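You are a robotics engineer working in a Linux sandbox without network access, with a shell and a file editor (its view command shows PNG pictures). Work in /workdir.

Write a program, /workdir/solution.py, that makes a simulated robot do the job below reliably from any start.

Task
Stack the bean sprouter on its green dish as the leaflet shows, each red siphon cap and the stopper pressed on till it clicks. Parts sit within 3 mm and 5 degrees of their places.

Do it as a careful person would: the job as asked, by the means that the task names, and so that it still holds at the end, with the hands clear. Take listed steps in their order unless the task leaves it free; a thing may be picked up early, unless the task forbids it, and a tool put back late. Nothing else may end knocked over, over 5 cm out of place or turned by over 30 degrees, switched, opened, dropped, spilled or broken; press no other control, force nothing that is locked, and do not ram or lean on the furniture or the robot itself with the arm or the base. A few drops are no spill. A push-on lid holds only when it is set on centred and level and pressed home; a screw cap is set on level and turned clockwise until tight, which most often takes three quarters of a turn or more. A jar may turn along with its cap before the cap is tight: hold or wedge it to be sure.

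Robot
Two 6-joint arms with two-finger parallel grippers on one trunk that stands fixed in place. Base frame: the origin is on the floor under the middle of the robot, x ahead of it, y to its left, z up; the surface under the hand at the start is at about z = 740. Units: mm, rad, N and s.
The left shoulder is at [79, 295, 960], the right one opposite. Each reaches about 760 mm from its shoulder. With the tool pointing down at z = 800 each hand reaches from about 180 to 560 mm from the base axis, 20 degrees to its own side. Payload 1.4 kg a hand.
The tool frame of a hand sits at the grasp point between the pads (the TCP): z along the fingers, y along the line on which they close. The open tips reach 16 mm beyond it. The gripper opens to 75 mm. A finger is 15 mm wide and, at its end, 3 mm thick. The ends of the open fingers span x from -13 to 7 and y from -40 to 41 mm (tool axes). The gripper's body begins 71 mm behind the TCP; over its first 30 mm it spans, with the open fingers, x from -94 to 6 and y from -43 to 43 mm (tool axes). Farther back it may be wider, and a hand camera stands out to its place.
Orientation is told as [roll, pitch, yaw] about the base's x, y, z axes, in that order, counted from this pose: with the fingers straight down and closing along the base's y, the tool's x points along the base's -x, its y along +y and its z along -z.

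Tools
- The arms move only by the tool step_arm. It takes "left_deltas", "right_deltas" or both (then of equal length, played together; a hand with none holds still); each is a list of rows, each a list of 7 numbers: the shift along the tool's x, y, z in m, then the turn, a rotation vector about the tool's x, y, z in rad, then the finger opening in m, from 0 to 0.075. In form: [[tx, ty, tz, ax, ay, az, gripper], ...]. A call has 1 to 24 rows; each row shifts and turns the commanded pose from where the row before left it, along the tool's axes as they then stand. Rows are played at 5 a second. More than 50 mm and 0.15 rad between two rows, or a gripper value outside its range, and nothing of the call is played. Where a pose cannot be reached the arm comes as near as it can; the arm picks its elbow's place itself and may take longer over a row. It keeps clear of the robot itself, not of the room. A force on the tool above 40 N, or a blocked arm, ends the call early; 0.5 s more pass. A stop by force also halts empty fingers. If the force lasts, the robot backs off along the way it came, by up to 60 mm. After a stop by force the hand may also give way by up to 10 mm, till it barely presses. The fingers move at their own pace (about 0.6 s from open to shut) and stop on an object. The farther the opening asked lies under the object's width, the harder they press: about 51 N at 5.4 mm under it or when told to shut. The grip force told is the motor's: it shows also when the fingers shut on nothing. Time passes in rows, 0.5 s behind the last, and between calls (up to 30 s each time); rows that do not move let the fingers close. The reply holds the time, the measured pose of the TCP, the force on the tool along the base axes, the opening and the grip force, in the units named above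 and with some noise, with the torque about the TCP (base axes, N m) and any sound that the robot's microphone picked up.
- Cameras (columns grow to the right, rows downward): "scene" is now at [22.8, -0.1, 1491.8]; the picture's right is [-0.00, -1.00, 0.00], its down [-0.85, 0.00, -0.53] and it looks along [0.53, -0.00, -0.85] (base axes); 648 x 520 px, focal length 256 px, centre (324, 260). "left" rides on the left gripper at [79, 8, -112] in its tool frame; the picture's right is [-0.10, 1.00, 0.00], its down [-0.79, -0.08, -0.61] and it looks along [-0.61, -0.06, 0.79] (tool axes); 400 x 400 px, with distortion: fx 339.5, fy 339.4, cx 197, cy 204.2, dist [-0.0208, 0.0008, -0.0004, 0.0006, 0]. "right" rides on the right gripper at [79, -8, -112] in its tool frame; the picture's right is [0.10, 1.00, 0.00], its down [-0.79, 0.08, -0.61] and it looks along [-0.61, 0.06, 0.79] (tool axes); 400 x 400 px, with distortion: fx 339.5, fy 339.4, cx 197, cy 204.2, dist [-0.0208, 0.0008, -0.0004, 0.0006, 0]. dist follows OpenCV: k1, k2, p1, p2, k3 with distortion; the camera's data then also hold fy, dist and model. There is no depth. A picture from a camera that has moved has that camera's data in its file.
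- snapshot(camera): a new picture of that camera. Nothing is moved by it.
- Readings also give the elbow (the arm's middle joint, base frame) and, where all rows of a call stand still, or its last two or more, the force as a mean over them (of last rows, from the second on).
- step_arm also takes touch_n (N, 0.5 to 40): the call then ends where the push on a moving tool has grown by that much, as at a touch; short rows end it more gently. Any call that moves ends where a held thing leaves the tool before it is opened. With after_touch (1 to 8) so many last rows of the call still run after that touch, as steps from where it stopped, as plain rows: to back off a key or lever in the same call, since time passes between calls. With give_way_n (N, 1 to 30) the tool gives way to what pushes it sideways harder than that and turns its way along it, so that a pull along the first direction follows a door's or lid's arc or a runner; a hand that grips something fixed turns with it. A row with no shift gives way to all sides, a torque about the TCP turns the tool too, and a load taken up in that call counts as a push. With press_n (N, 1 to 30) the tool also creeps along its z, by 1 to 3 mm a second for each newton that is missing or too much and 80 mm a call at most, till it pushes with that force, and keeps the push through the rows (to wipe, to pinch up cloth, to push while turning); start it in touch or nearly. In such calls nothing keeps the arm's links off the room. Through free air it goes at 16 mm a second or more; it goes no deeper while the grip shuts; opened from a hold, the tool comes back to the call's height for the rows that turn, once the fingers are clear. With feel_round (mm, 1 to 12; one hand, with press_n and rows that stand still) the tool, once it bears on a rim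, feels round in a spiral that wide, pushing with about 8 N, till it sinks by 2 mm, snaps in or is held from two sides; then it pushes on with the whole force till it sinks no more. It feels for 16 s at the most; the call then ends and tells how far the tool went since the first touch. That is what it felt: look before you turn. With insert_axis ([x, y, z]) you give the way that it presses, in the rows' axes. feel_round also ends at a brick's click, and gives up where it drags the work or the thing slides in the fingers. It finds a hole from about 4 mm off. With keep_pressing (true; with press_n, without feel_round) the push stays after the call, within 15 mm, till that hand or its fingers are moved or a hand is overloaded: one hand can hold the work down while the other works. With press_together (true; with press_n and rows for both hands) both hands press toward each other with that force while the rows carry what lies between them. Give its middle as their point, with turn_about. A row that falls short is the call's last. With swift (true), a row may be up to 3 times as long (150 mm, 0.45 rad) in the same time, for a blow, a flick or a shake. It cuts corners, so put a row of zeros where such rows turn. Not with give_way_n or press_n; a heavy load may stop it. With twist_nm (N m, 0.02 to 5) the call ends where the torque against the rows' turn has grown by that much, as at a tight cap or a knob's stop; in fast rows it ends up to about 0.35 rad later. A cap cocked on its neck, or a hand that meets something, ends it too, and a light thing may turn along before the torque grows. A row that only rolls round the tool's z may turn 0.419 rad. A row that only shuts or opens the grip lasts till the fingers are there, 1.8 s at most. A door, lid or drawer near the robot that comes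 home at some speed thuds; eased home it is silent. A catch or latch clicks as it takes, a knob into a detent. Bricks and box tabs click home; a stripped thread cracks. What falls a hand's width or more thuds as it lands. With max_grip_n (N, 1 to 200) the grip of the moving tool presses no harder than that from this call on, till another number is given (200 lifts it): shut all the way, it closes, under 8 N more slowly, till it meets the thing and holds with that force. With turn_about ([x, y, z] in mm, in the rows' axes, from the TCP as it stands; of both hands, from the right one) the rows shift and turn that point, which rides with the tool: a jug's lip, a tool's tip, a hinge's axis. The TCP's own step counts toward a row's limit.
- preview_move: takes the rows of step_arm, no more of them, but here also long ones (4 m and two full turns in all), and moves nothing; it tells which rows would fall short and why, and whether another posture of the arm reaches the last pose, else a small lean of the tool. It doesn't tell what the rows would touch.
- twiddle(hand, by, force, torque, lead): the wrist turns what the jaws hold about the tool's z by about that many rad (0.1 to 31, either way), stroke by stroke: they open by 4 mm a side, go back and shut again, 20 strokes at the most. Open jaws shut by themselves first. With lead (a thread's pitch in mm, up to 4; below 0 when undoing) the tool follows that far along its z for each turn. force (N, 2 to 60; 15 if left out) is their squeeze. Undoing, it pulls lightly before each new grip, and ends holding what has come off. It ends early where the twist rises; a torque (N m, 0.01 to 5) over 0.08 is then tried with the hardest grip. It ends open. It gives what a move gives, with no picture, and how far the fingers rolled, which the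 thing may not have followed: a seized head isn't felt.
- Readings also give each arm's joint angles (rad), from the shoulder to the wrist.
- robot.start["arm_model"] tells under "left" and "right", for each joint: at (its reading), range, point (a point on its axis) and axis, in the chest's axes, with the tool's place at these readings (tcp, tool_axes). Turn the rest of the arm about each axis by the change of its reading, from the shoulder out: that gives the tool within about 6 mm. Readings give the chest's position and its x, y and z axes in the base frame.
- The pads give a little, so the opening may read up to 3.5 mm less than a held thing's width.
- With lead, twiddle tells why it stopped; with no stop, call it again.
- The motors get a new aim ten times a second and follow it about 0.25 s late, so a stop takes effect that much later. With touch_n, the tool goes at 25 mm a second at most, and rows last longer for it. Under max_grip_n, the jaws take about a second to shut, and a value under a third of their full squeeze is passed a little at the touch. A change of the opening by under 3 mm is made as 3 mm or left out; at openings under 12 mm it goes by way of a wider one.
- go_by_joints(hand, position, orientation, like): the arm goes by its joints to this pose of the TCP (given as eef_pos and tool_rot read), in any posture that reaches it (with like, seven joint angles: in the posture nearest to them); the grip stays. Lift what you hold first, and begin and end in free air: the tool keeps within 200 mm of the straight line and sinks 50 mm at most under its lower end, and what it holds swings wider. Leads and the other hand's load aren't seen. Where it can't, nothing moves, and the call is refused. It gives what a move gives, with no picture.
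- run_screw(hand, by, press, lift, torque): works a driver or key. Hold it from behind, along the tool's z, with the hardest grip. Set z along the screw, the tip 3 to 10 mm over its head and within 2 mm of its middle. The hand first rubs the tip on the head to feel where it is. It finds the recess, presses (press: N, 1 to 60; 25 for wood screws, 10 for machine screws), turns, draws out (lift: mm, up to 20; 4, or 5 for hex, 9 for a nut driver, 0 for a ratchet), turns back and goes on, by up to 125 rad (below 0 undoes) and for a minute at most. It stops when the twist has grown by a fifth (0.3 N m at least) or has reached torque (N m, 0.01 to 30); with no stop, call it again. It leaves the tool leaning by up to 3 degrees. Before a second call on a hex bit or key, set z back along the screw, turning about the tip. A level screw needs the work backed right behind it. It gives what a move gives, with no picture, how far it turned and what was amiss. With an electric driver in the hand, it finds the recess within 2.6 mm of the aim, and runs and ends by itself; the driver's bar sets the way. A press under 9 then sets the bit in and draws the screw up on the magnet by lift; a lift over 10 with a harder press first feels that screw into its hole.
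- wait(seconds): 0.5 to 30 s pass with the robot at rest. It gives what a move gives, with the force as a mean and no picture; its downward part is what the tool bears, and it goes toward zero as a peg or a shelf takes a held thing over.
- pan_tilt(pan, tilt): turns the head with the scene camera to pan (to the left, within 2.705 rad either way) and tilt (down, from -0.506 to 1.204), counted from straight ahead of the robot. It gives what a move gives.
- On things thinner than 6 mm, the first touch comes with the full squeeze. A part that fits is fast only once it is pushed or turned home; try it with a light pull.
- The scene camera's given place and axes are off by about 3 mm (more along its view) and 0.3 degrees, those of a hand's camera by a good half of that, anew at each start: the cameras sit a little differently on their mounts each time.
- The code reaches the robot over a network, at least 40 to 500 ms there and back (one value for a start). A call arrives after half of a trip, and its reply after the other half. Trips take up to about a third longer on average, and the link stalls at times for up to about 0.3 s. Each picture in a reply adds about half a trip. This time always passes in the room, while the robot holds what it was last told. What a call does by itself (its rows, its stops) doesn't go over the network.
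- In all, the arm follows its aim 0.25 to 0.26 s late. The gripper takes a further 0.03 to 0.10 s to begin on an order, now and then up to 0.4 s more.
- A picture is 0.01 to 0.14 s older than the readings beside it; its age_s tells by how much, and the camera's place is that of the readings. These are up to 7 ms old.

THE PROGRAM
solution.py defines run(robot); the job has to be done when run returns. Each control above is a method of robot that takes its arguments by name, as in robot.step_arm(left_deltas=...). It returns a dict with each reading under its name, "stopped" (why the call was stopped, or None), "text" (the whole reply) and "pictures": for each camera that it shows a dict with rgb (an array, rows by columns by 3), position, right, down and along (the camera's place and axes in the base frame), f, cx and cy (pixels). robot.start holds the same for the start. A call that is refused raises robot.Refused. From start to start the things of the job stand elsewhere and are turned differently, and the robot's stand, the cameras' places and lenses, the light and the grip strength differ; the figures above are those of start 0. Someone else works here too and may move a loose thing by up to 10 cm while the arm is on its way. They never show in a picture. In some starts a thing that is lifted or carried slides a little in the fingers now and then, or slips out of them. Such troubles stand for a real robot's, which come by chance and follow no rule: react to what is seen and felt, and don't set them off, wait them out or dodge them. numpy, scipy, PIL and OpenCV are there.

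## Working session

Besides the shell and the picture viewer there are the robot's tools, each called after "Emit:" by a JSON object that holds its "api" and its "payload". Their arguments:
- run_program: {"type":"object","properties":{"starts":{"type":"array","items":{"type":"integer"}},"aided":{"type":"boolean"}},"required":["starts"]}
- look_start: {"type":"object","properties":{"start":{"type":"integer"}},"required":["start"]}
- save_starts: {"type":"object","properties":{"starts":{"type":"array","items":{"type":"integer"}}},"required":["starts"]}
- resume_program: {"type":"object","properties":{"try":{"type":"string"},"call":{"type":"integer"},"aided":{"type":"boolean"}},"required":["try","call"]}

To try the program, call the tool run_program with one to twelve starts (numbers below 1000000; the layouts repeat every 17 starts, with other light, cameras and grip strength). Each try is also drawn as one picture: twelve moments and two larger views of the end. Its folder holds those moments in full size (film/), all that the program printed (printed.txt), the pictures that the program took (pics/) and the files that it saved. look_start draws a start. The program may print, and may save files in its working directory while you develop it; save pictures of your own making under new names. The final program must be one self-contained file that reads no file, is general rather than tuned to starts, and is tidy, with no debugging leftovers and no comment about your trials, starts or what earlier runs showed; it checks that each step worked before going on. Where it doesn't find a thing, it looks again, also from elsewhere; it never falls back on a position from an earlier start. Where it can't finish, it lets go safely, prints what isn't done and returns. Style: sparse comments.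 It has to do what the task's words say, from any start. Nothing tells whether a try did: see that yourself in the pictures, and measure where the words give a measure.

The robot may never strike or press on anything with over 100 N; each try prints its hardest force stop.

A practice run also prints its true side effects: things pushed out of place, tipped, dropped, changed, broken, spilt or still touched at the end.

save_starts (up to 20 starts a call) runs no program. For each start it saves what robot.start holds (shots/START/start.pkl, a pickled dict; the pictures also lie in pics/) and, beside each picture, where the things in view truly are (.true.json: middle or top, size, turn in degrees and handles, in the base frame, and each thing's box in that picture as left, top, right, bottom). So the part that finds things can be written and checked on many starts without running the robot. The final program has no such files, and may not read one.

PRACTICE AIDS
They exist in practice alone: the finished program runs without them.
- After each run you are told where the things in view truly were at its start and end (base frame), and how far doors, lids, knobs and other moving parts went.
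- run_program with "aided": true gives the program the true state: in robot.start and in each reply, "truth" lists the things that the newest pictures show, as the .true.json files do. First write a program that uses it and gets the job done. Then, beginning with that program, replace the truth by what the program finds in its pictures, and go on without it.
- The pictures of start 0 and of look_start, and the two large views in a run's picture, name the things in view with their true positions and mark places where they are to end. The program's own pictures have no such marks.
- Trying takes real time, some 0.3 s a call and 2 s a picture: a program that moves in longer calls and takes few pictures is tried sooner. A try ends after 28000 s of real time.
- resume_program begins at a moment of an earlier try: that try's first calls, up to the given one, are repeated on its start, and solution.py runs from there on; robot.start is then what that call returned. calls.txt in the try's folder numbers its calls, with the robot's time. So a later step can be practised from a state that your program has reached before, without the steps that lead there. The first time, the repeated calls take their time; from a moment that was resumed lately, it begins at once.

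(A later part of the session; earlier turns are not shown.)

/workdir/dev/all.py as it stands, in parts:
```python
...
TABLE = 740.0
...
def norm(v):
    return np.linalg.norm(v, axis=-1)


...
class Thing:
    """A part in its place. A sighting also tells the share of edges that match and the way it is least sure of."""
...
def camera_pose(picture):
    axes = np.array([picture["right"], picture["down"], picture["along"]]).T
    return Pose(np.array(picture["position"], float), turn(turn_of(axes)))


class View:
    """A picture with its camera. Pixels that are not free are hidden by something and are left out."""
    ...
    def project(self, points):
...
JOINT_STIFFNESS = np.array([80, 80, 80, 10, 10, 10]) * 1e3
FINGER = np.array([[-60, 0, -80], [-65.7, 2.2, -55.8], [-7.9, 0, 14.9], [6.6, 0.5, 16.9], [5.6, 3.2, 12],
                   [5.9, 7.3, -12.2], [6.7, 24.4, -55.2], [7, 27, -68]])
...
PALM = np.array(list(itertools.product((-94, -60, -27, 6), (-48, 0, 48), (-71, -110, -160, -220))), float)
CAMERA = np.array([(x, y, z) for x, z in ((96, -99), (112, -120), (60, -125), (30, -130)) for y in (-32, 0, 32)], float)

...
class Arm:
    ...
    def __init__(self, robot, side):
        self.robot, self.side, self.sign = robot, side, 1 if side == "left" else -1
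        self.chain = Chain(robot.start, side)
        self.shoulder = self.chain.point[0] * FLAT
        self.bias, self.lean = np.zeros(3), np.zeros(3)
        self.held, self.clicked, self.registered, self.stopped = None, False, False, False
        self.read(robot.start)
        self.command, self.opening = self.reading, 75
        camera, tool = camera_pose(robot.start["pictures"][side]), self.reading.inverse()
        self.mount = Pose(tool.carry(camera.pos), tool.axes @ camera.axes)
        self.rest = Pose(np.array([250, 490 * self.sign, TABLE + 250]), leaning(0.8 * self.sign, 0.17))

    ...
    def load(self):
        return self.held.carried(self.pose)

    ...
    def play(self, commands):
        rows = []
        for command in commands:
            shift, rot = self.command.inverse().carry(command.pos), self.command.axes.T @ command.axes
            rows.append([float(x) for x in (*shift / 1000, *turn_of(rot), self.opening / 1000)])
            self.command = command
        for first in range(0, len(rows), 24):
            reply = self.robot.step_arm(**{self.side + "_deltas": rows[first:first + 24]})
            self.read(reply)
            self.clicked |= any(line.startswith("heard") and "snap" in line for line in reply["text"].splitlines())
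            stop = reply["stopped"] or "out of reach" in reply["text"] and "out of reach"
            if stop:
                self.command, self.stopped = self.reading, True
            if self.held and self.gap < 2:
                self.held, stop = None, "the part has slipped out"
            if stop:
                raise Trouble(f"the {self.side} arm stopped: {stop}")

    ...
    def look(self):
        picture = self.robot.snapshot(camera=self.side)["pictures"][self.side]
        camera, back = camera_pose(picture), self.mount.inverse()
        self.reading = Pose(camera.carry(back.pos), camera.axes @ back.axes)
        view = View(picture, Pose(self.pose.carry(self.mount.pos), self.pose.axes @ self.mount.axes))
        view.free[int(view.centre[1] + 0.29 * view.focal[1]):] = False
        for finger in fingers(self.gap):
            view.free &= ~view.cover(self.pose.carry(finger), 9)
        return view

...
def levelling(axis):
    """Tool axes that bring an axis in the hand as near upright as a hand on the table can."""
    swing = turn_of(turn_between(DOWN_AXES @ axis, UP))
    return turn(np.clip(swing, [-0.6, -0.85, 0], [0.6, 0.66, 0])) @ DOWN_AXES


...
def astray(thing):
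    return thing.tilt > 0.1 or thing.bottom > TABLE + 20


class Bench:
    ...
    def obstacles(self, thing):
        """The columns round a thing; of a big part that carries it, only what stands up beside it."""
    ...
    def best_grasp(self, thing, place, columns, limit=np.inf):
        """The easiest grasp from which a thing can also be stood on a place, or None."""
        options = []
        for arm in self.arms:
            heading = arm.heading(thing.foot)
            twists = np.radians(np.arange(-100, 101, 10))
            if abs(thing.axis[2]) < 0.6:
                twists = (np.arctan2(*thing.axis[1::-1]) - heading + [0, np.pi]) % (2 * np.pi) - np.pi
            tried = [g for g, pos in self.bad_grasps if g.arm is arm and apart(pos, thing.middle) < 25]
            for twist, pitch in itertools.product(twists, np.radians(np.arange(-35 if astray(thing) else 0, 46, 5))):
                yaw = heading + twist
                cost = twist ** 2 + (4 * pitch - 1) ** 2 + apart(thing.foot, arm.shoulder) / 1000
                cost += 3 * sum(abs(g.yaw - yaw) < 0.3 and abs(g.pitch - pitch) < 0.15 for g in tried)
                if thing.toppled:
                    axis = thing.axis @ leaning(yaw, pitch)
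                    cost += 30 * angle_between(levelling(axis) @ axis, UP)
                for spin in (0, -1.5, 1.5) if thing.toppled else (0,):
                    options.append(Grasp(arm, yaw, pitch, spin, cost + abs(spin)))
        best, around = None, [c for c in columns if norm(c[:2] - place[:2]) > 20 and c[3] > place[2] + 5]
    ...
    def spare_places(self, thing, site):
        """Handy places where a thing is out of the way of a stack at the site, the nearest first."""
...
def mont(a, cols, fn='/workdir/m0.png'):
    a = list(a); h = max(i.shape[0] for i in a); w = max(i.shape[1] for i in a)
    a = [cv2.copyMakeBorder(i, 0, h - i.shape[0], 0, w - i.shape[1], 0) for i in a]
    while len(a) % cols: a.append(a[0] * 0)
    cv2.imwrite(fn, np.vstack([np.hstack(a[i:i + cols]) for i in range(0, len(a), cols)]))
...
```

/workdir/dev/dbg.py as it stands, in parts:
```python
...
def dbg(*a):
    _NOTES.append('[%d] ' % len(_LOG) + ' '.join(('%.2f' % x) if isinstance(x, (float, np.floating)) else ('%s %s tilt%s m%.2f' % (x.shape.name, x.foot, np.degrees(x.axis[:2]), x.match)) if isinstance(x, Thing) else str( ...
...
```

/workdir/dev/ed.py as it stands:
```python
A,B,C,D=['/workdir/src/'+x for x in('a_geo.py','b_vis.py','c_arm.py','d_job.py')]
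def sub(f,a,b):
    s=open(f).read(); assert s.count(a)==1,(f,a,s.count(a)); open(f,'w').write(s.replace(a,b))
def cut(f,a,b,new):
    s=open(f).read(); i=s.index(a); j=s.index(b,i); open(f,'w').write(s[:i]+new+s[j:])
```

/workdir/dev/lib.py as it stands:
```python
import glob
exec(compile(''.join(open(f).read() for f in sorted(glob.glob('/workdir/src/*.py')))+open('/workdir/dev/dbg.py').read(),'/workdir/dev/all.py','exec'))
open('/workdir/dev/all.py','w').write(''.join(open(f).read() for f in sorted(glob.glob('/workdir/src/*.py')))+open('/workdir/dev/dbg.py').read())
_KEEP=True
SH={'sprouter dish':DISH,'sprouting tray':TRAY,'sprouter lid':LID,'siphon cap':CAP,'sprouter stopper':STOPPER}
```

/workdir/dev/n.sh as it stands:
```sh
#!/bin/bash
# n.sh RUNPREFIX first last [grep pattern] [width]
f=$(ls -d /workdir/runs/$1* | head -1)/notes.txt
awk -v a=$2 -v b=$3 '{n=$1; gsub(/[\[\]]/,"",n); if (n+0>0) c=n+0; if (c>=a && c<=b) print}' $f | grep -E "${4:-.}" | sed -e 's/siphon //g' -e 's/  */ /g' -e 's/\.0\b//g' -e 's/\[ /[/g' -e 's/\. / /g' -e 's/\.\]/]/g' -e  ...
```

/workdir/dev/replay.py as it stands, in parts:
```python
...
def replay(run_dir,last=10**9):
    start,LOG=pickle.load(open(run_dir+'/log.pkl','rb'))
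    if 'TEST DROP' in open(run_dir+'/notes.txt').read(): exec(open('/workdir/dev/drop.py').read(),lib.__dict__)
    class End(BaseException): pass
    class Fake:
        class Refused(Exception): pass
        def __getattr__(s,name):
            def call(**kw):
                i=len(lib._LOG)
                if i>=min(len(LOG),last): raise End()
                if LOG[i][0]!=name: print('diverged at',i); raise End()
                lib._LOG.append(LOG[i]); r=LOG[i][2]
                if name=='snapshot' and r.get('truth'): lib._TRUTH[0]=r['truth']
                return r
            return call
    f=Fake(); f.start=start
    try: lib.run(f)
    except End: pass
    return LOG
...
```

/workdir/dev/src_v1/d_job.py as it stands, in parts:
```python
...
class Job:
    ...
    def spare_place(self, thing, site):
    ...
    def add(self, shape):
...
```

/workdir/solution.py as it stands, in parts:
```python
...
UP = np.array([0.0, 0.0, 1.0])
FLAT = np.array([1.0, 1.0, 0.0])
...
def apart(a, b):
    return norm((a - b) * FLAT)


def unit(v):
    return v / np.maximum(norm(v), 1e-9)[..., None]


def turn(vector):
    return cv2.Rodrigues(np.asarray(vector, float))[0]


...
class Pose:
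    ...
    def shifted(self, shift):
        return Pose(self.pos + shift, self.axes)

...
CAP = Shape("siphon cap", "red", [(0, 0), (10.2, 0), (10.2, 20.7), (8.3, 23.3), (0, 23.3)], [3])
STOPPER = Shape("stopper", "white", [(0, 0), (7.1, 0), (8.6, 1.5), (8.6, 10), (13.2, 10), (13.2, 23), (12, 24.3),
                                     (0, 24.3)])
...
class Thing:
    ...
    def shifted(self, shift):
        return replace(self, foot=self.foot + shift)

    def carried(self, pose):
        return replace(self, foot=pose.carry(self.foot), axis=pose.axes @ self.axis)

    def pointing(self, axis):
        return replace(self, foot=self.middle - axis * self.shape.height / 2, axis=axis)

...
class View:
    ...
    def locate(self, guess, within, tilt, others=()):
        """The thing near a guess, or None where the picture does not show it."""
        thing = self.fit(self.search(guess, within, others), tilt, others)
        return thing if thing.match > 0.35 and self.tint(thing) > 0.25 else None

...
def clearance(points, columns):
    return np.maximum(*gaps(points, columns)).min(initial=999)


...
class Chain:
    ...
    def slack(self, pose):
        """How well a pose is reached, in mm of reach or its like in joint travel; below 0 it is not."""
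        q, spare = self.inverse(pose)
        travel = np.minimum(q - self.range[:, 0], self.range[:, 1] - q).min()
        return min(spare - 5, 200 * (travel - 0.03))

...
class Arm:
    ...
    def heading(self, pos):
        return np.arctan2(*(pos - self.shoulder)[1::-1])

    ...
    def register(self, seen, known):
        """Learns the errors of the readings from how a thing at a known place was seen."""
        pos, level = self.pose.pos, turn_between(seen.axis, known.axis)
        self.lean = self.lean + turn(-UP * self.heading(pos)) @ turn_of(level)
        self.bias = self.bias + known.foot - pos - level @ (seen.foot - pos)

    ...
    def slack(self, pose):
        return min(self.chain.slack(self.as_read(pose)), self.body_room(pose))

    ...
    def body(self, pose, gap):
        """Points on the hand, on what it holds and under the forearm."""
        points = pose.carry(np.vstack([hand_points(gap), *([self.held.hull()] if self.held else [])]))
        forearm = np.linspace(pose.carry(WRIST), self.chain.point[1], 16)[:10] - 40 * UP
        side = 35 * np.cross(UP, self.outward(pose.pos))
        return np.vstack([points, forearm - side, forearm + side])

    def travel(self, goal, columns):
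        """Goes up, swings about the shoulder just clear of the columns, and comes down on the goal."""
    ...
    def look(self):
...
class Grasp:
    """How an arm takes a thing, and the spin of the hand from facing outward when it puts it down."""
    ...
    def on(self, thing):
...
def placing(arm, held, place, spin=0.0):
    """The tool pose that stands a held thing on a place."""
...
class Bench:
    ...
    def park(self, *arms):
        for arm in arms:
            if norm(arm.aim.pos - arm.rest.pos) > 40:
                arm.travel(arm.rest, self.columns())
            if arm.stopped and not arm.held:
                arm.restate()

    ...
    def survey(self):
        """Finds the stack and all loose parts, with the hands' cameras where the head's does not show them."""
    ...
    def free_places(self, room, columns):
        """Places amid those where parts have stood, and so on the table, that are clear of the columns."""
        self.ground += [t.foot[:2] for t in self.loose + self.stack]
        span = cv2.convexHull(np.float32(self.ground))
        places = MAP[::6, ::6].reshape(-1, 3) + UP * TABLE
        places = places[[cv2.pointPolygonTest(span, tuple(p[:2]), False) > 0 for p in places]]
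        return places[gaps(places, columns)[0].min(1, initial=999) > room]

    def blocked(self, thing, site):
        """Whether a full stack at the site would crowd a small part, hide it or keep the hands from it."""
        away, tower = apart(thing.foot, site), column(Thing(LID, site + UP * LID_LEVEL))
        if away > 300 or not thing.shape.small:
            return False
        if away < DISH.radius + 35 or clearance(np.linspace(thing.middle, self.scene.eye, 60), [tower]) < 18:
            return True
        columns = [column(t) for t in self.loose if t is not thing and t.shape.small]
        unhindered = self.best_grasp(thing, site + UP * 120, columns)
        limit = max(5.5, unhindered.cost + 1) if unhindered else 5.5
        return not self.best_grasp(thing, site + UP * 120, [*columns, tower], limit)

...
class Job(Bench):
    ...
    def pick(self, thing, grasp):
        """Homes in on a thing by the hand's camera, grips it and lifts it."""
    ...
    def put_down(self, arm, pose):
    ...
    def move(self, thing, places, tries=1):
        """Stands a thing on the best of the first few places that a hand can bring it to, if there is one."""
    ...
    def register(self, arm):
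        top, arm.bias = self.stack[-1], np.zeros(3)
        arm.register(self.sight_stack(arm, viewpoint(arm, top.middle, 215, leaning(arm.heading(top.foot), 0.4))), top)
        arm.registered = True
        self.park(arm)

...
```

Emit:
{"api": "run_program", "payload": {"starts": [71], "aided": true}}

```text
start 71: the program ran to its end; ended at 63 s after 20 calls; force stops 0; side effects: none; picture: runs/022_start71/film.png
truly, at the start (base frame, mm): sprouter dish middle [558.0, 103.0, 760.0], turned -120.0 degrees; sprouting tray middle [388.0, 312.0, 762.0], turned 155.0 degrees; sprouting tray middle [567.0, 326.0, 762.0], turned -89.0 degrees; sprouting tray middle [613.0, -101.0, 762.0], turned 72.0 degrees; sprouter lid middle [359.0, -115.0, 753.0], turned 35.0 degrees; siphon cap middle [559.0, 222.0, 751.0], turned -178.0 degrees; siphon cap middle [304.0, 9.0, 751.0], turned 66.0 degrees; siphon cap middle [379.0, 91.0, 751.0], turned 169.0 degrees; sprouter stopper middle [488.0, -182.0, 752.0], turned 96.0 degrees; squeezer strainer middle [390.0, -350.0, 754.0], turned -90.0 degrees; lemon cone middle [360.0, -460.0, 765.0], turned -90.0 degrees; squeezer cover middle [580.0, -360.0, 777.0], turned -90.0 degrees; squeezer jug middle [480.0, -470.0, 774.0], turned -90.0 degrees
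truly, at the end (base frame, mm): sprouter dish middle [558.0, 103.0, 760.0], turned -120.0 degrees; sprouting tray middle [388.0, 312.0, 762.0], turned 155.0 degrees; sprouting tray middle [567.0, 326.0, 762.0], turned -89.0 degrees; sprouting tray middle [613.0, -101.0, 762.0], turned 72.0 degrees; sprouter lid middle [359.0, -115.0, 753.0], turned 35.0 degrees; siphon cap middle [559.0, 222.0, 751.0], turned -178.0 degrees; siphon cap middle [304.0, 9.0, 751.0], turned 66.0 degrees; siphon cap middle [379.0, 91.0, 751.0], turned 169.0 degrees; sprouter stopper middle [488.0, -182.0, 752.0], turned 96.0 degrees; squeezer strainer middle [390.0, -350.0, 754.0], turned -90.0 degrees; squeezer cover middle [580.0, -360.0, 777.0], turned -90.0 degrees
```

View /workdir/runs/022_start71/side.png

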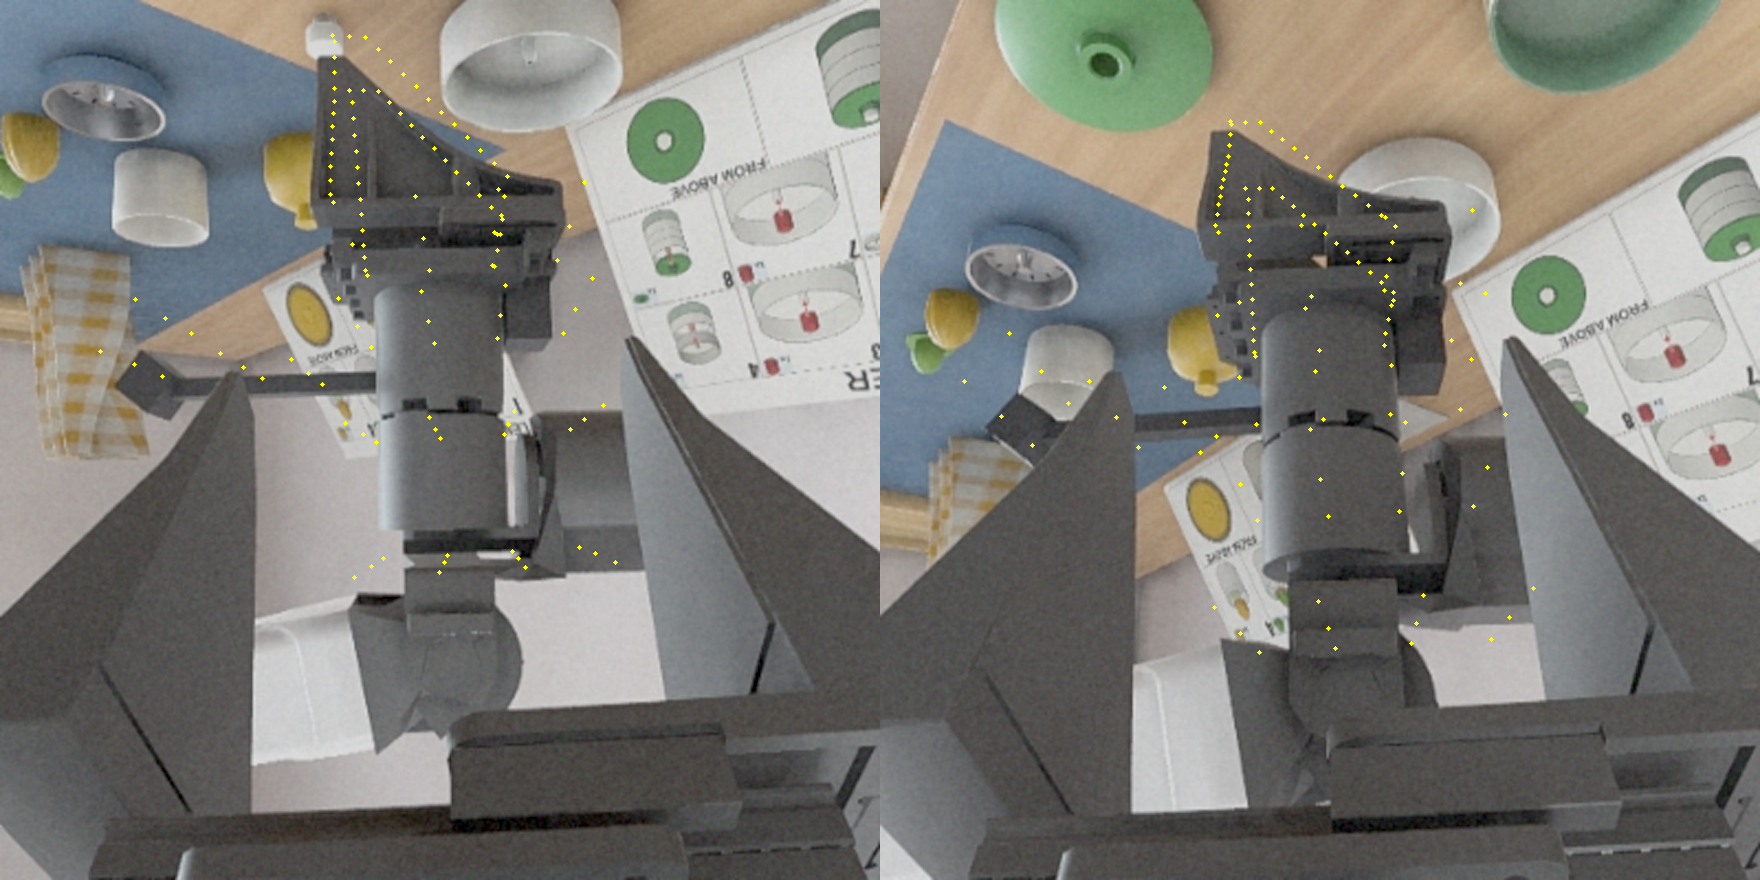

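```bash
cd /workdir && cat > dev/odd.py <<'E'
"""collects hand pictures of toppled (and some upright) small parts"""
from lib import *
import pickle
data=[]
for d in sorted(glob.glob('/workdir/runs/02[1-9]*')+glob.glob('/workdir/runs/03*')):
    try: start,LOG=pickle.load(open(d+'/log.pkl','rb'))
    except Exception: continue
    seen=set(); opening={'left':75,'right':75}
    for i,(n,kw,r) in enumerate(LOG):
        if n=='step_arm':
            for k in kw:
                if k.endswith('deltas'): opening[k.split('_')[0]]=kw[k][-1][-1]*1000
        if n!='snapshot' or kw['camera']=='scene' or not r.get('truth') or opening[kw['camera']]<40: continue
        p=r['pictures'][kw['camera']]
        for t in r['truth']:
            if t['name'] in SH and SH[t['name']].small and (t['tilt']>30 or t['centre'][2]<755):
                dist=norm(np.array(t['centre'])-p['position'])
                key=(tuple(t['centre']),tuple(np.round(np.array(p['position'])/15)))
                px=View(p,camera_pose(p)).project(np.array(t['centre'],float))
                if key in seen or dist>(380 if t['tilt']>30 else 240) or not(100<px[0]<300 and 20<px[1]<230) or t['tilt']<30 and opening[kw['camera']]>60: continue
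                seen.add(key); data.append((d[14:],i+1,kw['camera'],p,t,opening[kw['camera']],px))
pickle.dump(data,open('/workdir/dev/odd.pkl','wb'))
ims=[]
for d,i,side,p,t,op,px in data:
    if t['tilt']>30:
        im=cv2.resize(cv2.getRectSubPix(p['rgb'][...,::-1].copy(),(110,110),tuple(px)),None,fx=2,fy=2,interpolation=cv2.INTER_CUBIC)
        cv2.putText(im,'%s %d t%d'%(d[-2:],i,t['tilt']),(3,14),0,.5,(255,0,0)); ims.append(im)
print(len(data),len(ims),data[0][4]); mont(ims[:40],8)
E
cd dev; python3 odd.py
```

```text
100 52 {'name': 'siphon cap', 'centre': [355.0, -308.0, 751.0], 'size': [22.0, 21.0, 23.0], 'yaw': -38.0, 'tilt': 0, 'foot_top_z': [740.0, 763.0]}
```

View /workdir/m0.png

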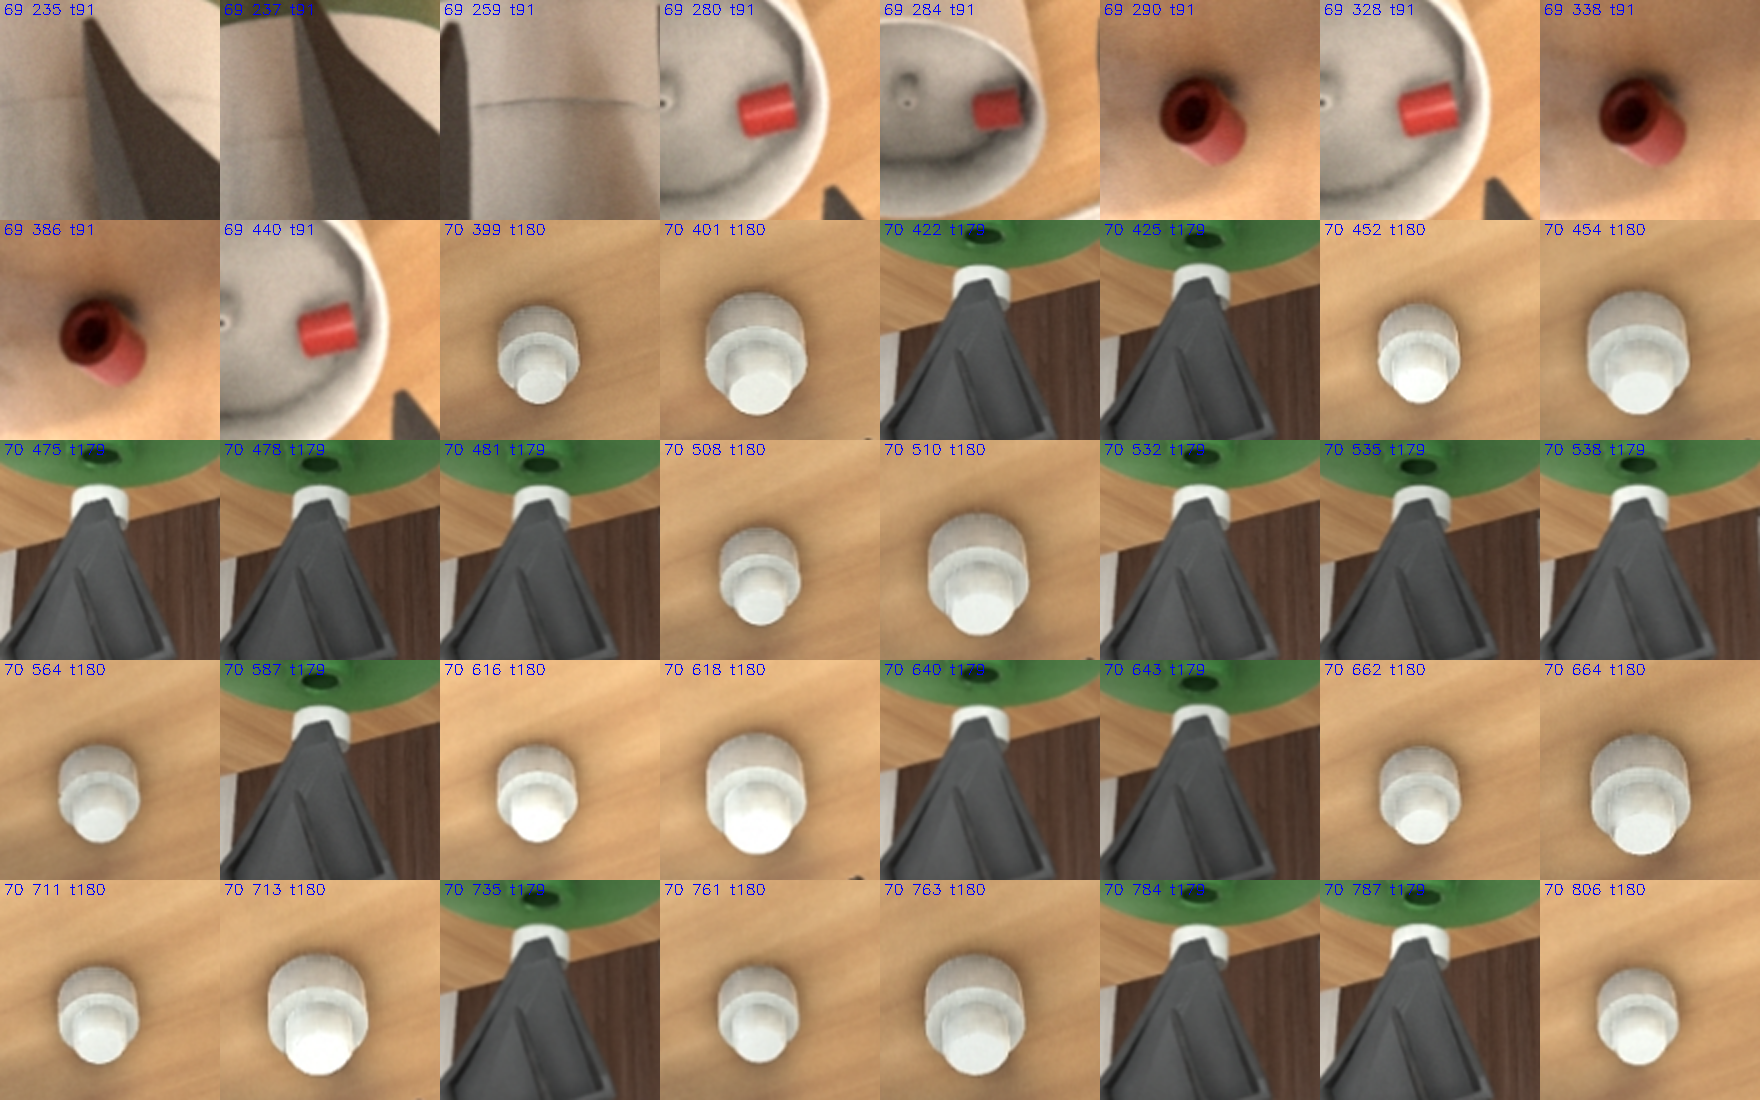

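```bash
cd /workdir && PYTHONPATH=dev python3 - <<'E'
from ed import *
cut(C,'FINGER = ','WRIST = ','''FINGER = np.array([[-94, 24, -55], [-94, 3, -55], [-7.9, 0, 14.9], [6.6, 0.5, 16.9], [5.6, 3.2, 12],
                   [5.9, 7.3, -12.2], [6.7, 24.4, -55.2], [7, 27, -68]])
''')
sub(C,"((96, -99), (112, -120), (60, -125), (30, -130)) for y in (-32, 0, 32)","((78, -95), (92, -105), (108, -125), (35, -125)) for y in (-26, 0, 26)")
sub(D,"np.clip(swing, [-0.6, -0.85, 0], [0.6, 0.66, 0])","np.clip(swing, [-0.25, -0.95, 0], [0.25, 0.6, 0])")
sub(D,"- heading + [0, np.pi]) % (2 * np.pi) - np.pi","- heading + np.arange(4) * np.pi / 2) % (2 * np.pi) - np.pi")
sub(D,"""            for twist, pitch in itertools.product(twists, np.radians(np.arange(-35 if astray(thing) else 0, 46, 5))):
""","""            for twist, pitch in itertools.product(twists, pitches):
""")
sub(D,'''        options = []
''','''        pitches = np.radians(np.arange(-40, 56, 5) if place[2] == TABLE else np.arange(0, 41, 5))
        options, columns = [], [*columns, [0, 0, 9999, TABLE - 12]]
''')
E
cat dev/t12.py
```

```text
from lib import *
import lib,pickle,time
st=pickle.load(open('../shots/0/start.pkl','rb'))
class R:
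    start=st
    def snapshot(s,camera): return {'pictures':{'scene':s.pic}}
for d in sorted(glob.glob('/workdir/runs/00[89]*')):
    e=[e for e in pickle.load(open(d+'/log.pkl','rb')) if e['kind']=='scene'][0]
    r=R(); r.pic=e['pic']; j=Job(r); j.park=lambda *a:None
    t0=time.time(); j.survey(); t1=time.time(); out=[]; d0=j.stack[0].foot
    for i in range(8):
        site,way=j.choose_site()
        t=way and j.spare_place(way[0],site)
        if t:
            out.append('%s->%s'%(way[0].foot[:2].round(),t.foot[:2])); j.loose.remove(way[0]); j.loose.append(t)
        elif norm(site-j.stack[0].foot)>1: j.stack=[Thing(DISH,site)]
        else: break
    t2=time.time(); o2=[]
    for sh in ORDER:
        seat=seat_on(j.stack[-1],sh); G={t:j.best_grasp(t,seat,j.columns(t)) for t in j.loose if t.shape is sh}
        if not any(G.values()): o2.append('FAIL'); break
        t=min((t for t in G if G[t]),key=lambda t:G[t].cost); g=G[t]; j.loose.remove(t)
        o2.append('%s%d/%d:%.1f'%(g.arm.side[0],round(np.degrees(g.yaw-g.arm.heading(t.foot))),round(np.degrees(g.pitch)),g.cost))
        if not sh.small: j.stack.append(seat)
    print(d[-2:],'%.1f %.1f %.1f'%(t1-t0,t2-t1,time.time()-t2),len(j.clutter),d0[:2].round(),site[:2].round(),len(out),' '.join(o2))
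```

```bash
cd /workdir && PYTHONPATH=dev python3 - <<'E'
from ed import *
sub(D,"[-0.25, -0.95, 0], [0.25, 0.6, 0]","[-0.25, -0.87, 0], [0.25, 0.61, 0]")
sub(D,"np.arange(-40, 56, 5) if place[2] == TABLE else np.arange(0, 41, 5))\n        options, columns = [], [*columns, [0, 0, 9999, TABLE - 12]]","np.arange(-35, 51, 5) if place[2] == TABLE else np.arange(0, 46, 5))\n        options = []")
sub('dev/t12.py',"t=way and j.spare_place(way[0],site)","t=way and next((Thing(way[0].shape,p) for p in j.spare_places(way[0],site)),None)")
sub('dev/t12.py',"j.best_grasp(t,seat,j.columns(t))","j.best_grasp(t,seat.foot,j.obstacles(t))")
E
cd dev; time python3 t12.py
```

```text
17 2.4 9.2 2.2 159 [588.  82.] [436. -28.] 1 l0/15:0.3 l0/15:0.4 r-10/20:0.7 l0/15:0.4 l30/25:1.6 r0/10:3.6 r0/15:0.3 l-70/40:5.4
18 2.0 4.1 2.5 155 [545. -38.] [460.  32.] 0 l0/15:0.3 r10/20:0.6 l0/15:0.5 r20/20:0.7 r0/25:1.1 l30/35:3.5 r0/25:1.3 r20/45:5.2
19 2.9 1.6 1.7 151 [514.  72.] [424.  -4.] 0 l0/15:0.3 l0/15:0.5 l30/20:1.0 l0/35:2.7 r-30/30:2.7 l0/45:6.0 r0/20:0.6 l0/20:0.5
20 1.9 1.3 2.5 133 [551. 106.] [460.  20.] 0 l0/15:0.3 l0/15:0.4 l0/15:0.5 l0/15:0.5 r-30/25:1.5 l-10/40:4.0 l0/20:0.7 r0/25:1.6
21 2.4 4.7 1.8 151 [640.  58.] [436.   8.] 3 l0/15:0.4 l0/15:0.4 l30/30:2.1 l0/15:0.6 r-20/40:4.1 l-70/35:4.0 r0/20:0.6 l0/20:0.6
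22 1.8 3.9 1.8 149 [509. 135.] [436.  92.] 0 l0/15:0.3 l0/15:0.3 l20/15:0.6 r0/25:1.1 r-20/35:2.9 r0/30:4.6 l0/15:0.5 l-50/40:4.4
23 1.6 1.7 1.6 145 [502.  42.] [436.  -4.] 0 l-10/15:0.3 l-10/15:0.3 l0/15:0.5 l0/30:1.8 r-10/15:0.5 l20/40:4.6 r0/20:0.5 l20/20:0.8
24 2.4 17.0 1.0 158 [601. -53.] [472. -40.] 3 l0/20:0.6 r0/15:0.4 r-10/20:0.7 r-40/15:1.1 l10/25:1.1 l10/25:1.4 r0/20:0.5 l0/30:2.0
25 1.9 2.4 1.3 143 [541.  49.] [472.  -4.] 0 l-10/15:0.3 r0/15:0.3 l0/20:0.6 l0/20:0.5 r-10/20:0.6 r-20/25:1.2 r0/25:0.8 r-30/40:5.1
26 2.0 8.5 2.5 146 [486. 108.] [460.   8.] 2 l0/15:0.3 r0/15:0.4 l0/15:0.5 l0/15:3.2 r0/20:0.7 r-20/45:5.2 r0/25:0.9 r10/25:0.9
27 2.3 6.0 2.2 152 [604.  68.] [496.  20.] 1 l0/15:0.5 l0/20:0.6 l40/25:1.7 l0/20:0.6 r-20/35:2.8 l-20/40:4.1 r0/30:1.7 r-40/40:4.5
28 1.8 4.0 2.9 159 [583. -39.] [508.  -4.] 0 l0/20:0.7 r0/20:0.6 l20/25:1.2 r-10/35:3.0 r-20/30:1.9 l20/45:5.1 r0/30:1.5 r0/30:2.3
29 2.4 0.9 1.0 162 [619.   7.] [436.   8.] 1 l0/15:0.4 r0/15:0.4 r-20/30:2.0 r-10/15:0.5 l20/35:2.8 r0/15:0.5 r0/20:0.6 l0/20:0.7
30 1.8 12.2 1.5 150 [481.  51.] [412.   8.] 1 l0/15:0.3 l0/15:0.3 l0/15:0.5 r10/15:0.4 r-20/15:0.7 l0/35:2.7 r-10/15:0.5 l-60/35:3.6
31 2.5 6.2 2.6 147 [516.  26.] [436. -40.] 1 l0/15:0.3 l0/20:0.8 l0/20:0.7 l-50/40:4.4 r-20/30:1.9 l0/45:6.0 r0/15:0.3 r0/15:1.1
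32 2.5 7.0 0.9 152 [543. -95.] [436. -16.] 3 l0/15:0.4 r10/15:0.4 l10/30:1.8 r0/15:0.4 r-30/30:2.1 r0/15:0.4 r0/20:0.6 r0/20:0.7
33 2.6 3.1 1.2 151 [519.  27.] [424.  20.] 1 l0/15:0.3 r10/15:0.5 l20/25:1.3 r0/20:0.7 r-70/25:2.6 r0/30:1.9 r0/20:0.5 l0/15:0.6
real	2m42.742s
user	2m40.695s
sys	0m2.270s
```

```bash
cd /workdir && PYTHONPATH=dev python3 - <<'E'
from ed import *
sub(D,"limit = max(5.5, unhindered.cost + 1) if unhindered else 5.5","limit = max(4.2, unhindered.cost + 1 if unhindered else 0)")
E
cat > dev/x3.py <<'E'

def run(robot):
    job = Job(robot); job.survey()
    for a in job.arms: job.register(a)
    View.examine = lambda self, guess, within: self.locate(guess, within, 0.03)
    def views(t):
        for arm in job.arms:
            arm.opening = 44
            for twist, pitch in ((-90, 20), (-45, -15), (0, 30), (0, -20), (45, 10), (90, -10)):
                g = Grasp(arm, arm.heading(t.foot) + np.radians(twist), np.radians(pitch), 0, 0)
                hover = g.on(Thing(t.shape, t.middle * FLAT + UP * TABLE)).shifted(turn(UP * g.yaw) @ [-20, 0, 55])
                if arm.slack(hover) > 5 and clearance(arm.body(hover, 44), job.columns()) > 12:
                    arm.travel(hover, job.columns()); arm.look(); dbg('VIEW', t.shape.name, twist, pitch)
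            job.park(arm)
    for shape in (CAP, STOPPER):
        try:
            job.survey()
            t = min((t for t in job.loose if t.shape is shape), key=lambda t: apart(t.foot, np.array([430, 0, 0])))
            places = job.free_places(55, job.columns(t)); places = places[np.argsort(apart(places, np.array([400, 0, 0])))][::5]
            place = places[0]
            flipped = t.pointing(-UP)
            g = min((x for x in ((job.best_grasp(flipped, p, job.obstacles(t)), p) for p in places[:6]) if x[0]), key=lambda x: x[0].cost); g, place = g
            job.pick(t, g); arm = g.arm
            arm.held = arm.held.pointing(-arm.held.axis)
            end = placing(arm, arm.held, place, g.spin); lying = arm.held.carried(end)
            job.put_down(arm, end)
            job.survey(); t = min(job.loose, key=lambda t: apart(t.foot, place)); views(t)
            job.loose.remove(t); t = t.pointing(unit(lying.axis * FLAT)); job.loose.append(t)
            dbg('moved', job.move(t, iter(places), 6))
            place = job.loose[-1].foot
            job.survey(); t = min(job.loose, key=lambda t: apart(t.foot, place)); views(t)
        except Trouble as e: dbg('TROUBLE', e)
E
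cat src/*.py dev/dbg.py dev/x3.py dev/rec.py > solution.py
```

```text
(no output)
```

Emit:
{"api": "run_program", "payload": {"starts": [70,74,81], "aided": true}}

```text
start 70: the program ran to its end; ended at 499 s after 211 calls; force stops 0; side effects: none; picture: runs/023_start70/film.png
truly, at the start (base frame, mm): sprouter dish middle [510.0, 70.0, 760.0], turned -90.0 degrees; sprouting tray middle [397.0, 276.0, 762.0], turned -5.0 degrees; sprouting tray middle [607.0, 351.0, 762.0], turned 32.0 degrees; sprouting tray middle [634.0, -119.0, 762.0], turned -59.0 degrees; sprouter lid middle [425.0, -168.0, 753.0], turned -179.0 degrees; siphon cap middle [622.0, 84.0, 751.0], turned -59.0 degrees; siphon cap middle [529.0, 217.0, 751.0], turned -1.0 degrees; siphon cap middle [699.0, 181.0, 751.0], turned 168.0 degrees; sprouter stopper middle [300.0, 100.0, 752.0], turned 57.0 degrees; squeezer strainer middle [390.0, -350.0, 754.0], turned -90.0 degrees
truly, at the end (base frame, mm): sprouter dish middle [510.0, 70.0, 760.0], turned -90.0 degrees; sprouting tray middle [397.0, 276.0, 762.0], turned -5.0 degrees; sprouting tray middle [607.0, 351.0, 762.0], turned 32.0 degrees; sprouting tray middle [634.0, -119.0, 762.0], turned -59.0 degrees; sprouter lid middle [425.0, -168.0, 753.0], turned -179.0 degrees; siphon cap middle [394.0, 25.0, 751.0], turned 107.0 degrees; siphon cap middle [529.0, 217.0, 751.0], turned -1.0 degrees; siphon cap middle [699.0, 181.0, 751.0], turned 168.0 degrees; sprouter stopper middle [338.0, 43.0, 752.0], turned -53.0 degrees; lemon cone middle [360.0, -460.0, 765.0], turned -90.0 degrees; lime cone middle [360.0, -550.0, 757.0], turned -90.0 degrees; squeezer strainer middle [390.0, -350.0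, 754.0], turned -90.0 degrees; squeezer jug middle [480.0, -470.0, 774.0], turned -90.0 degrees; squeezer cover middle [580.0, -360.0, 777.0], turned -90.0 degrees

start 74: the program ran to its end; ended at 521 s after 214 calls; force stops 0; side effects: none; picture: runs/023_start74/film.png
truly, at the start (base frame, mm): sprouter dish middle [503.0, 38.0, 760.0], turned -2.0 degrees; sprouting tray middle [311.0, 301.0, 762.0], turned -11.0 degrees; sprouting tray middle [515.0, 353.0, 762.0], turned -31.0 degrees; sprouting tray middle [559.0, -176.0, 762.0], turned 108.0 degrees; sprouter lid middle [354.0, -175.0, 753.0], turned 31.0 degrees; siphon cap middle [330.0, 38.0, 751.0], turned -86.0 degrees; siphon cap middle [622.0, 151.0, 751.0], turned 18.0 degrees; siphon cap middle [289.0, 122.0, 751.0], turned -21.0 degrees; sprouter stopper middle [407.0, 139.0, 752.0], turned 153.0 degrees; squeezer strainer middle [340.0, -350.0, 754.0], turned -90.0 degrees; squeezer cover middle [530.0, -360.0, 777.0], turned -90.0 degrees; lemon cone middle [310.0, -460.0, 765.0], turned -90.0 degrees
truly, at the end (base frame, mm): sprouter dish middle [503.0, 38.0, 760.0], turned -2.0 degrees; sprouting tray middle [311.0, 301.0, 762.0], turned -11.0 degrees; sprouting tray middle [515.0, 353.0, 762.0], turned -31.0 degrees; sprouting tray middle [559.0, -176.0, 762.0], turned 108.0 degrees; sprouter lid middle [354.0, -175.0, 753.0], turned 31.0 degrees; siphon cap middle [394.0, -18.0, 751.0], turned -97.0 degrees; siphon cap middle [622.0, 151.0, 751.0], turned 18.0 degrees; siphon cap middle [289.0, 122.0, 751.0], turned -21.0 degrees; sprouter stopper middle [379.0, 46.0, 752.0], turned -109.0 degrees; lemon cone middle [310.0, -460.0, 765.0], turned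 -90.0 degrees; lime cone middle [310.0, -550.0, 757.0], turned -90.0 degrees; squeezer jug middle [430.0, -470.0, 774.0], turned -90.0 degrees; squeezer strainer middle [340.0, -350.0, 754.0], turned -90.0 degrees; squeezer cover middle [530.0, -360.0, 777.0], turned -90.0 degrees

start 81: the program ran to its end; ended at 369 s after 128 calls; force stops 0; side effects: sprouter stopper is still touched; picture: runs/023_start81/film.png
truly, at the start (base frame, mm): sprouter dish middle [481.0, 45.0, 760.0], turned -91.0 degrees; sprouting tray middle [375.0, 243.0, 762.0], turned -87.0 degrees; sprouting tray middle [563.0, 257.0, 762.0], turned -71.0 degrees; sprouting tray middle [574.0, -180.0, 762.0], turned -177.0 degrees; sprouter lid middle [368.0, -157.0, 753.0], turned -161.0 degrees; siphon cap middle [268.0, 27.0, 751.0], turned 149.0 degrees; siphon cap middle [619.0, 96.0, 751.0], turned -31.0 degrees; siphon cap middle [316.0, 139.0, 751.0], turned 77.0 degrees; sprouter stopper middle [586.0, -18.0, 752.0], turned 117.0 degrees; squeezer strainer middle [340.0, -350.0, 754.0], turned -90.0 degrees; squeezer cover middle [530.0, -360.0, 777.0], turned -90.0 degrees; lemon cone middle [310.0, -460.0, 765.0], turned -90.0 degrees; squeezer jug middle [430.0, -470.0, 774.0], turned -90.0 degrees
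truly, at the end (base frame, mm): sprouter dish middle [481.0, 45.0, 760.0], turned -91.0 degrees; sprouting tray middle [375.0, 243.0, 762.0], turned -87.0 degrees; sprouting tray middle [563.0, 257.0, 762.0], turned -71.0 degrees; sprouting tray middle [574.0, -180.0, 762.0], turned -177.0 degrees; sprouter lid middle [368.0, -157.0, 753.0], turned -161.0 degrees; siphon cap middle [619.0, 96.0, 751.0], turned -31.0 degrees; sprouter stopper middle [297.0, 40.0, 788.0], turned -16.0 degrees; lemon cone middle [310.0, -460.0, 765.0], turned -90.0 degrees; lime cone middle [310.0, -550.0, 757.0], turned -90.0 degrees; squeezer jug middle [430.0, -470.0, 774.0], turned -90.0 degrees; squeezer strainer middle [340.0, -350.0, 754.0], turned -90.0 degrees; squeezer cover middle [530.0, -360.0, 777.0], turned -90.0 degrees
[128] the left arm stopped: out of reach
```

```bash
cd /workdir && for s in 70 74 81; do echo == $s; dev/n.sh 023_start$s 0 450 'ODD|PICK|at grasp|PUT|down|TROUB|!!|moved F' 170; done
```

```text
== 70
[15] PICK cap [620 84 740] m0.84 left [20 35 -85.9] 62.20
[24] at grasp [0.1 -0.3 -0.4] gap 19.80 lag [0.4 -1.6 2.7]
[26] PUT cap [381.4 23.2 757.4] tilt[32.4 43.2] m0.88
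[30] down at [-0.3 -0.9 1.7] lag [2.8 -2.2 6.7]
[36] ODD cap [396, 29, 750] z735 t91
[61] PICK cap [385 20.7 751.6] tilt[34.3 45.9] m0.78 left [-86.2 35 -85.9] 20.43
[71] at grasp [0 -0.8 0] gap 20.20 lag [3.2 -0.3 2.1]
[73] PUT cap [385.5 28.6 743.7] tilt[12.4 16.7] m0.80
[76] down at [-0.7 -0.2 1.9] lag [3.1 -0.5 6.9]
[82] ODD cap [394, 25, 751] z740 t180
[108] ODD cap [394, 25, 751] z740 t180
[108] PICK stopper [302 100 740] m1.00 left [-10 50 -85.9] 57.82
[117] at grasp [0.5 -0.9 0.4] gap 23.80 lag [2.2 -1.6 0.8]
[119] PUT stopper [319.7 35.2 754.8] tilt[39.3 41.5] m0.95
[124] down at [0.7 0.1 -1.1] lag [5.2 0.2 8.8]
[130] ODD cap [394, 25, 751] z740 t180 stopper [337, 43, 753] z737 t90
[157] PICK stopper [327.6 31.2 752.1] tilt[39.4 41.6] m0.99 left [-88.3 45 -85.9] 18.04
[168] at grasp [-1 -0.3 -0.4] gap 24.00 lag [4.3 0 1.2]
[170] PUT stopper [326.6 42.4 742.3] tilt[6.4 7.4] m0.82
[178] down at [-2.2 -1.8 -9.4] lag [5.7 -0.9 8.7]
[184] ODD cap [394, 25, 751] z740 t180 stopper [338, 43, 752] z740 t180
== 74
[15] PICK cap [330 38 740] m0.90 right [0 50 85.9] 57.90
[25] at grasp [0.2 -0.1 0.2] gap 19.40 lag [1.1 1.3 2.1]
[27] PUT cap [380.8 -6.9 752.4] tilt[35.3 -44.8] m0.85
[33] down at [-0.2 0.8 -2.1] lag [2.8 -0.3 8.8]
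[39] ODD cap [394, -17, 750] z735 t91
[64] PICK cap [386.8 -6.9 751.7] tilt[35.5 -45] m0.95 right [86.4 35 -85.9] 17.36
[76] at grasp [0.9 0.7 -0.7] gap 20.20 lag [0.8 -0.6 0.8]
[78] PUT cap [390.9 -19 743.7] tilt[-14.5 15] m0.73
[83] down at [-0.2 -0.8 0.3] lag [-1.2 2.6 8.3]
[89] ODD cap [394, -18, 751] z740 t180
[115] ODD cap [394, -18, 751] z740 t180
[115] PICK stopper [410 140 740] m0.99 left [10 50 -85.9] 57.89
[123] at grasp [-0 0.2 -0.1] gap 23.80 lag [1.1 0.1 1]
[125] PUT stopper [368.6 34.4 755.4] tilt[34.7 45.3] m1.00
[131] down at [-1.6 -1.1 -6.1] lag [2.7 0.7 7.1]
[137] ODD cap [394, -18, 751] z740 t180 stopper [379, 42, 753] z737 t90
[162] PICK stopper [372.6 30.4 752.2] tilt[34.8 45.5] m0.98 left [-86.7 35 -85.9] 22.60
[172] at grasp [-0.6 0.5 -0.9] gap 24.00 lag [1.6 2.4 1.5]
[174] PUT stopper [373.6 40.6 744.6] tilt[11.5 16.2] m0.83
[183] down at [-3.9 -1.1 -13] lag [3.4 1 8.7]
[189] ODD cap [394, -18, 751] z740 t180 stopper [379, 46, 752] z740 t180
== 81
[15] PICK cap [264 28 740] m0.85 right [10 50 85.9] 57.89
[25] at grasp [-0.6 0.2 0.4] gap 18.80 lag [0.2 1.6 2.1]
[27] PUT cap [332.1 4.5 752.5] tilt[38.8 -41.8] m0.76
[31] down at [-0.8 1 2.9] lag [0.5 1 7.2]
[37] ODD cap [347, -3, 750] z740 t91
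[63] PICK cap [334.1 6.5 751.6] tilt[39 -42] m0.67 right [84.7 40 85.9] 15.19
[74] at grasp [-0.6 0.4 -0.2] gap 20.10 lag [2.3 -0.4 1.9]
[76] PUT cap [338 -1.9 742.6] tilt[9.9 -10.4] m0.84
[79] down at [-0.5 -0.1 6.1] lag [2.6 0.1 10.4]
[85] ODD cap [342, 5, 751] z740 t180
[112] ODD cap [342, 5, 751] z740 t180
[112] PICK stopper [586 -18 740] m0.97 left [0 35 -85.9] 65.42
[125] at grasp [1 -0.1 0.5] gap 24.30 lag [3.2 2 1.2]
[127] PUT stopper [271.5 48.3 760.7] tilt[39.9 36.2] m0.88
[128] !! ["left hand out of reach, approached as far as the arm can: row 23 (row 23: the arm would meet the robot's body; short by 4 mm and 0.035 rad)"] t=368.6
[128] TROUBLE the left arm stopped: out of reach
```

```bash
cd /workdir/dev && sed -i "s/^    if t\['tilt'\]>30:/    if t['tilt']>30 and d[:3]=='023' and norm(np.array(t['centre'])-p['position'])<230:/; s/mont(ims\[:40\],8)/mont(ims[::3][:48],8)/; s/,data\[0\]\[4\]//" odd.py && python3 odd.py; ls ../runs/*/probe.pkl
```

```text
239 114
../runs/017_start23/probe.pkl
```

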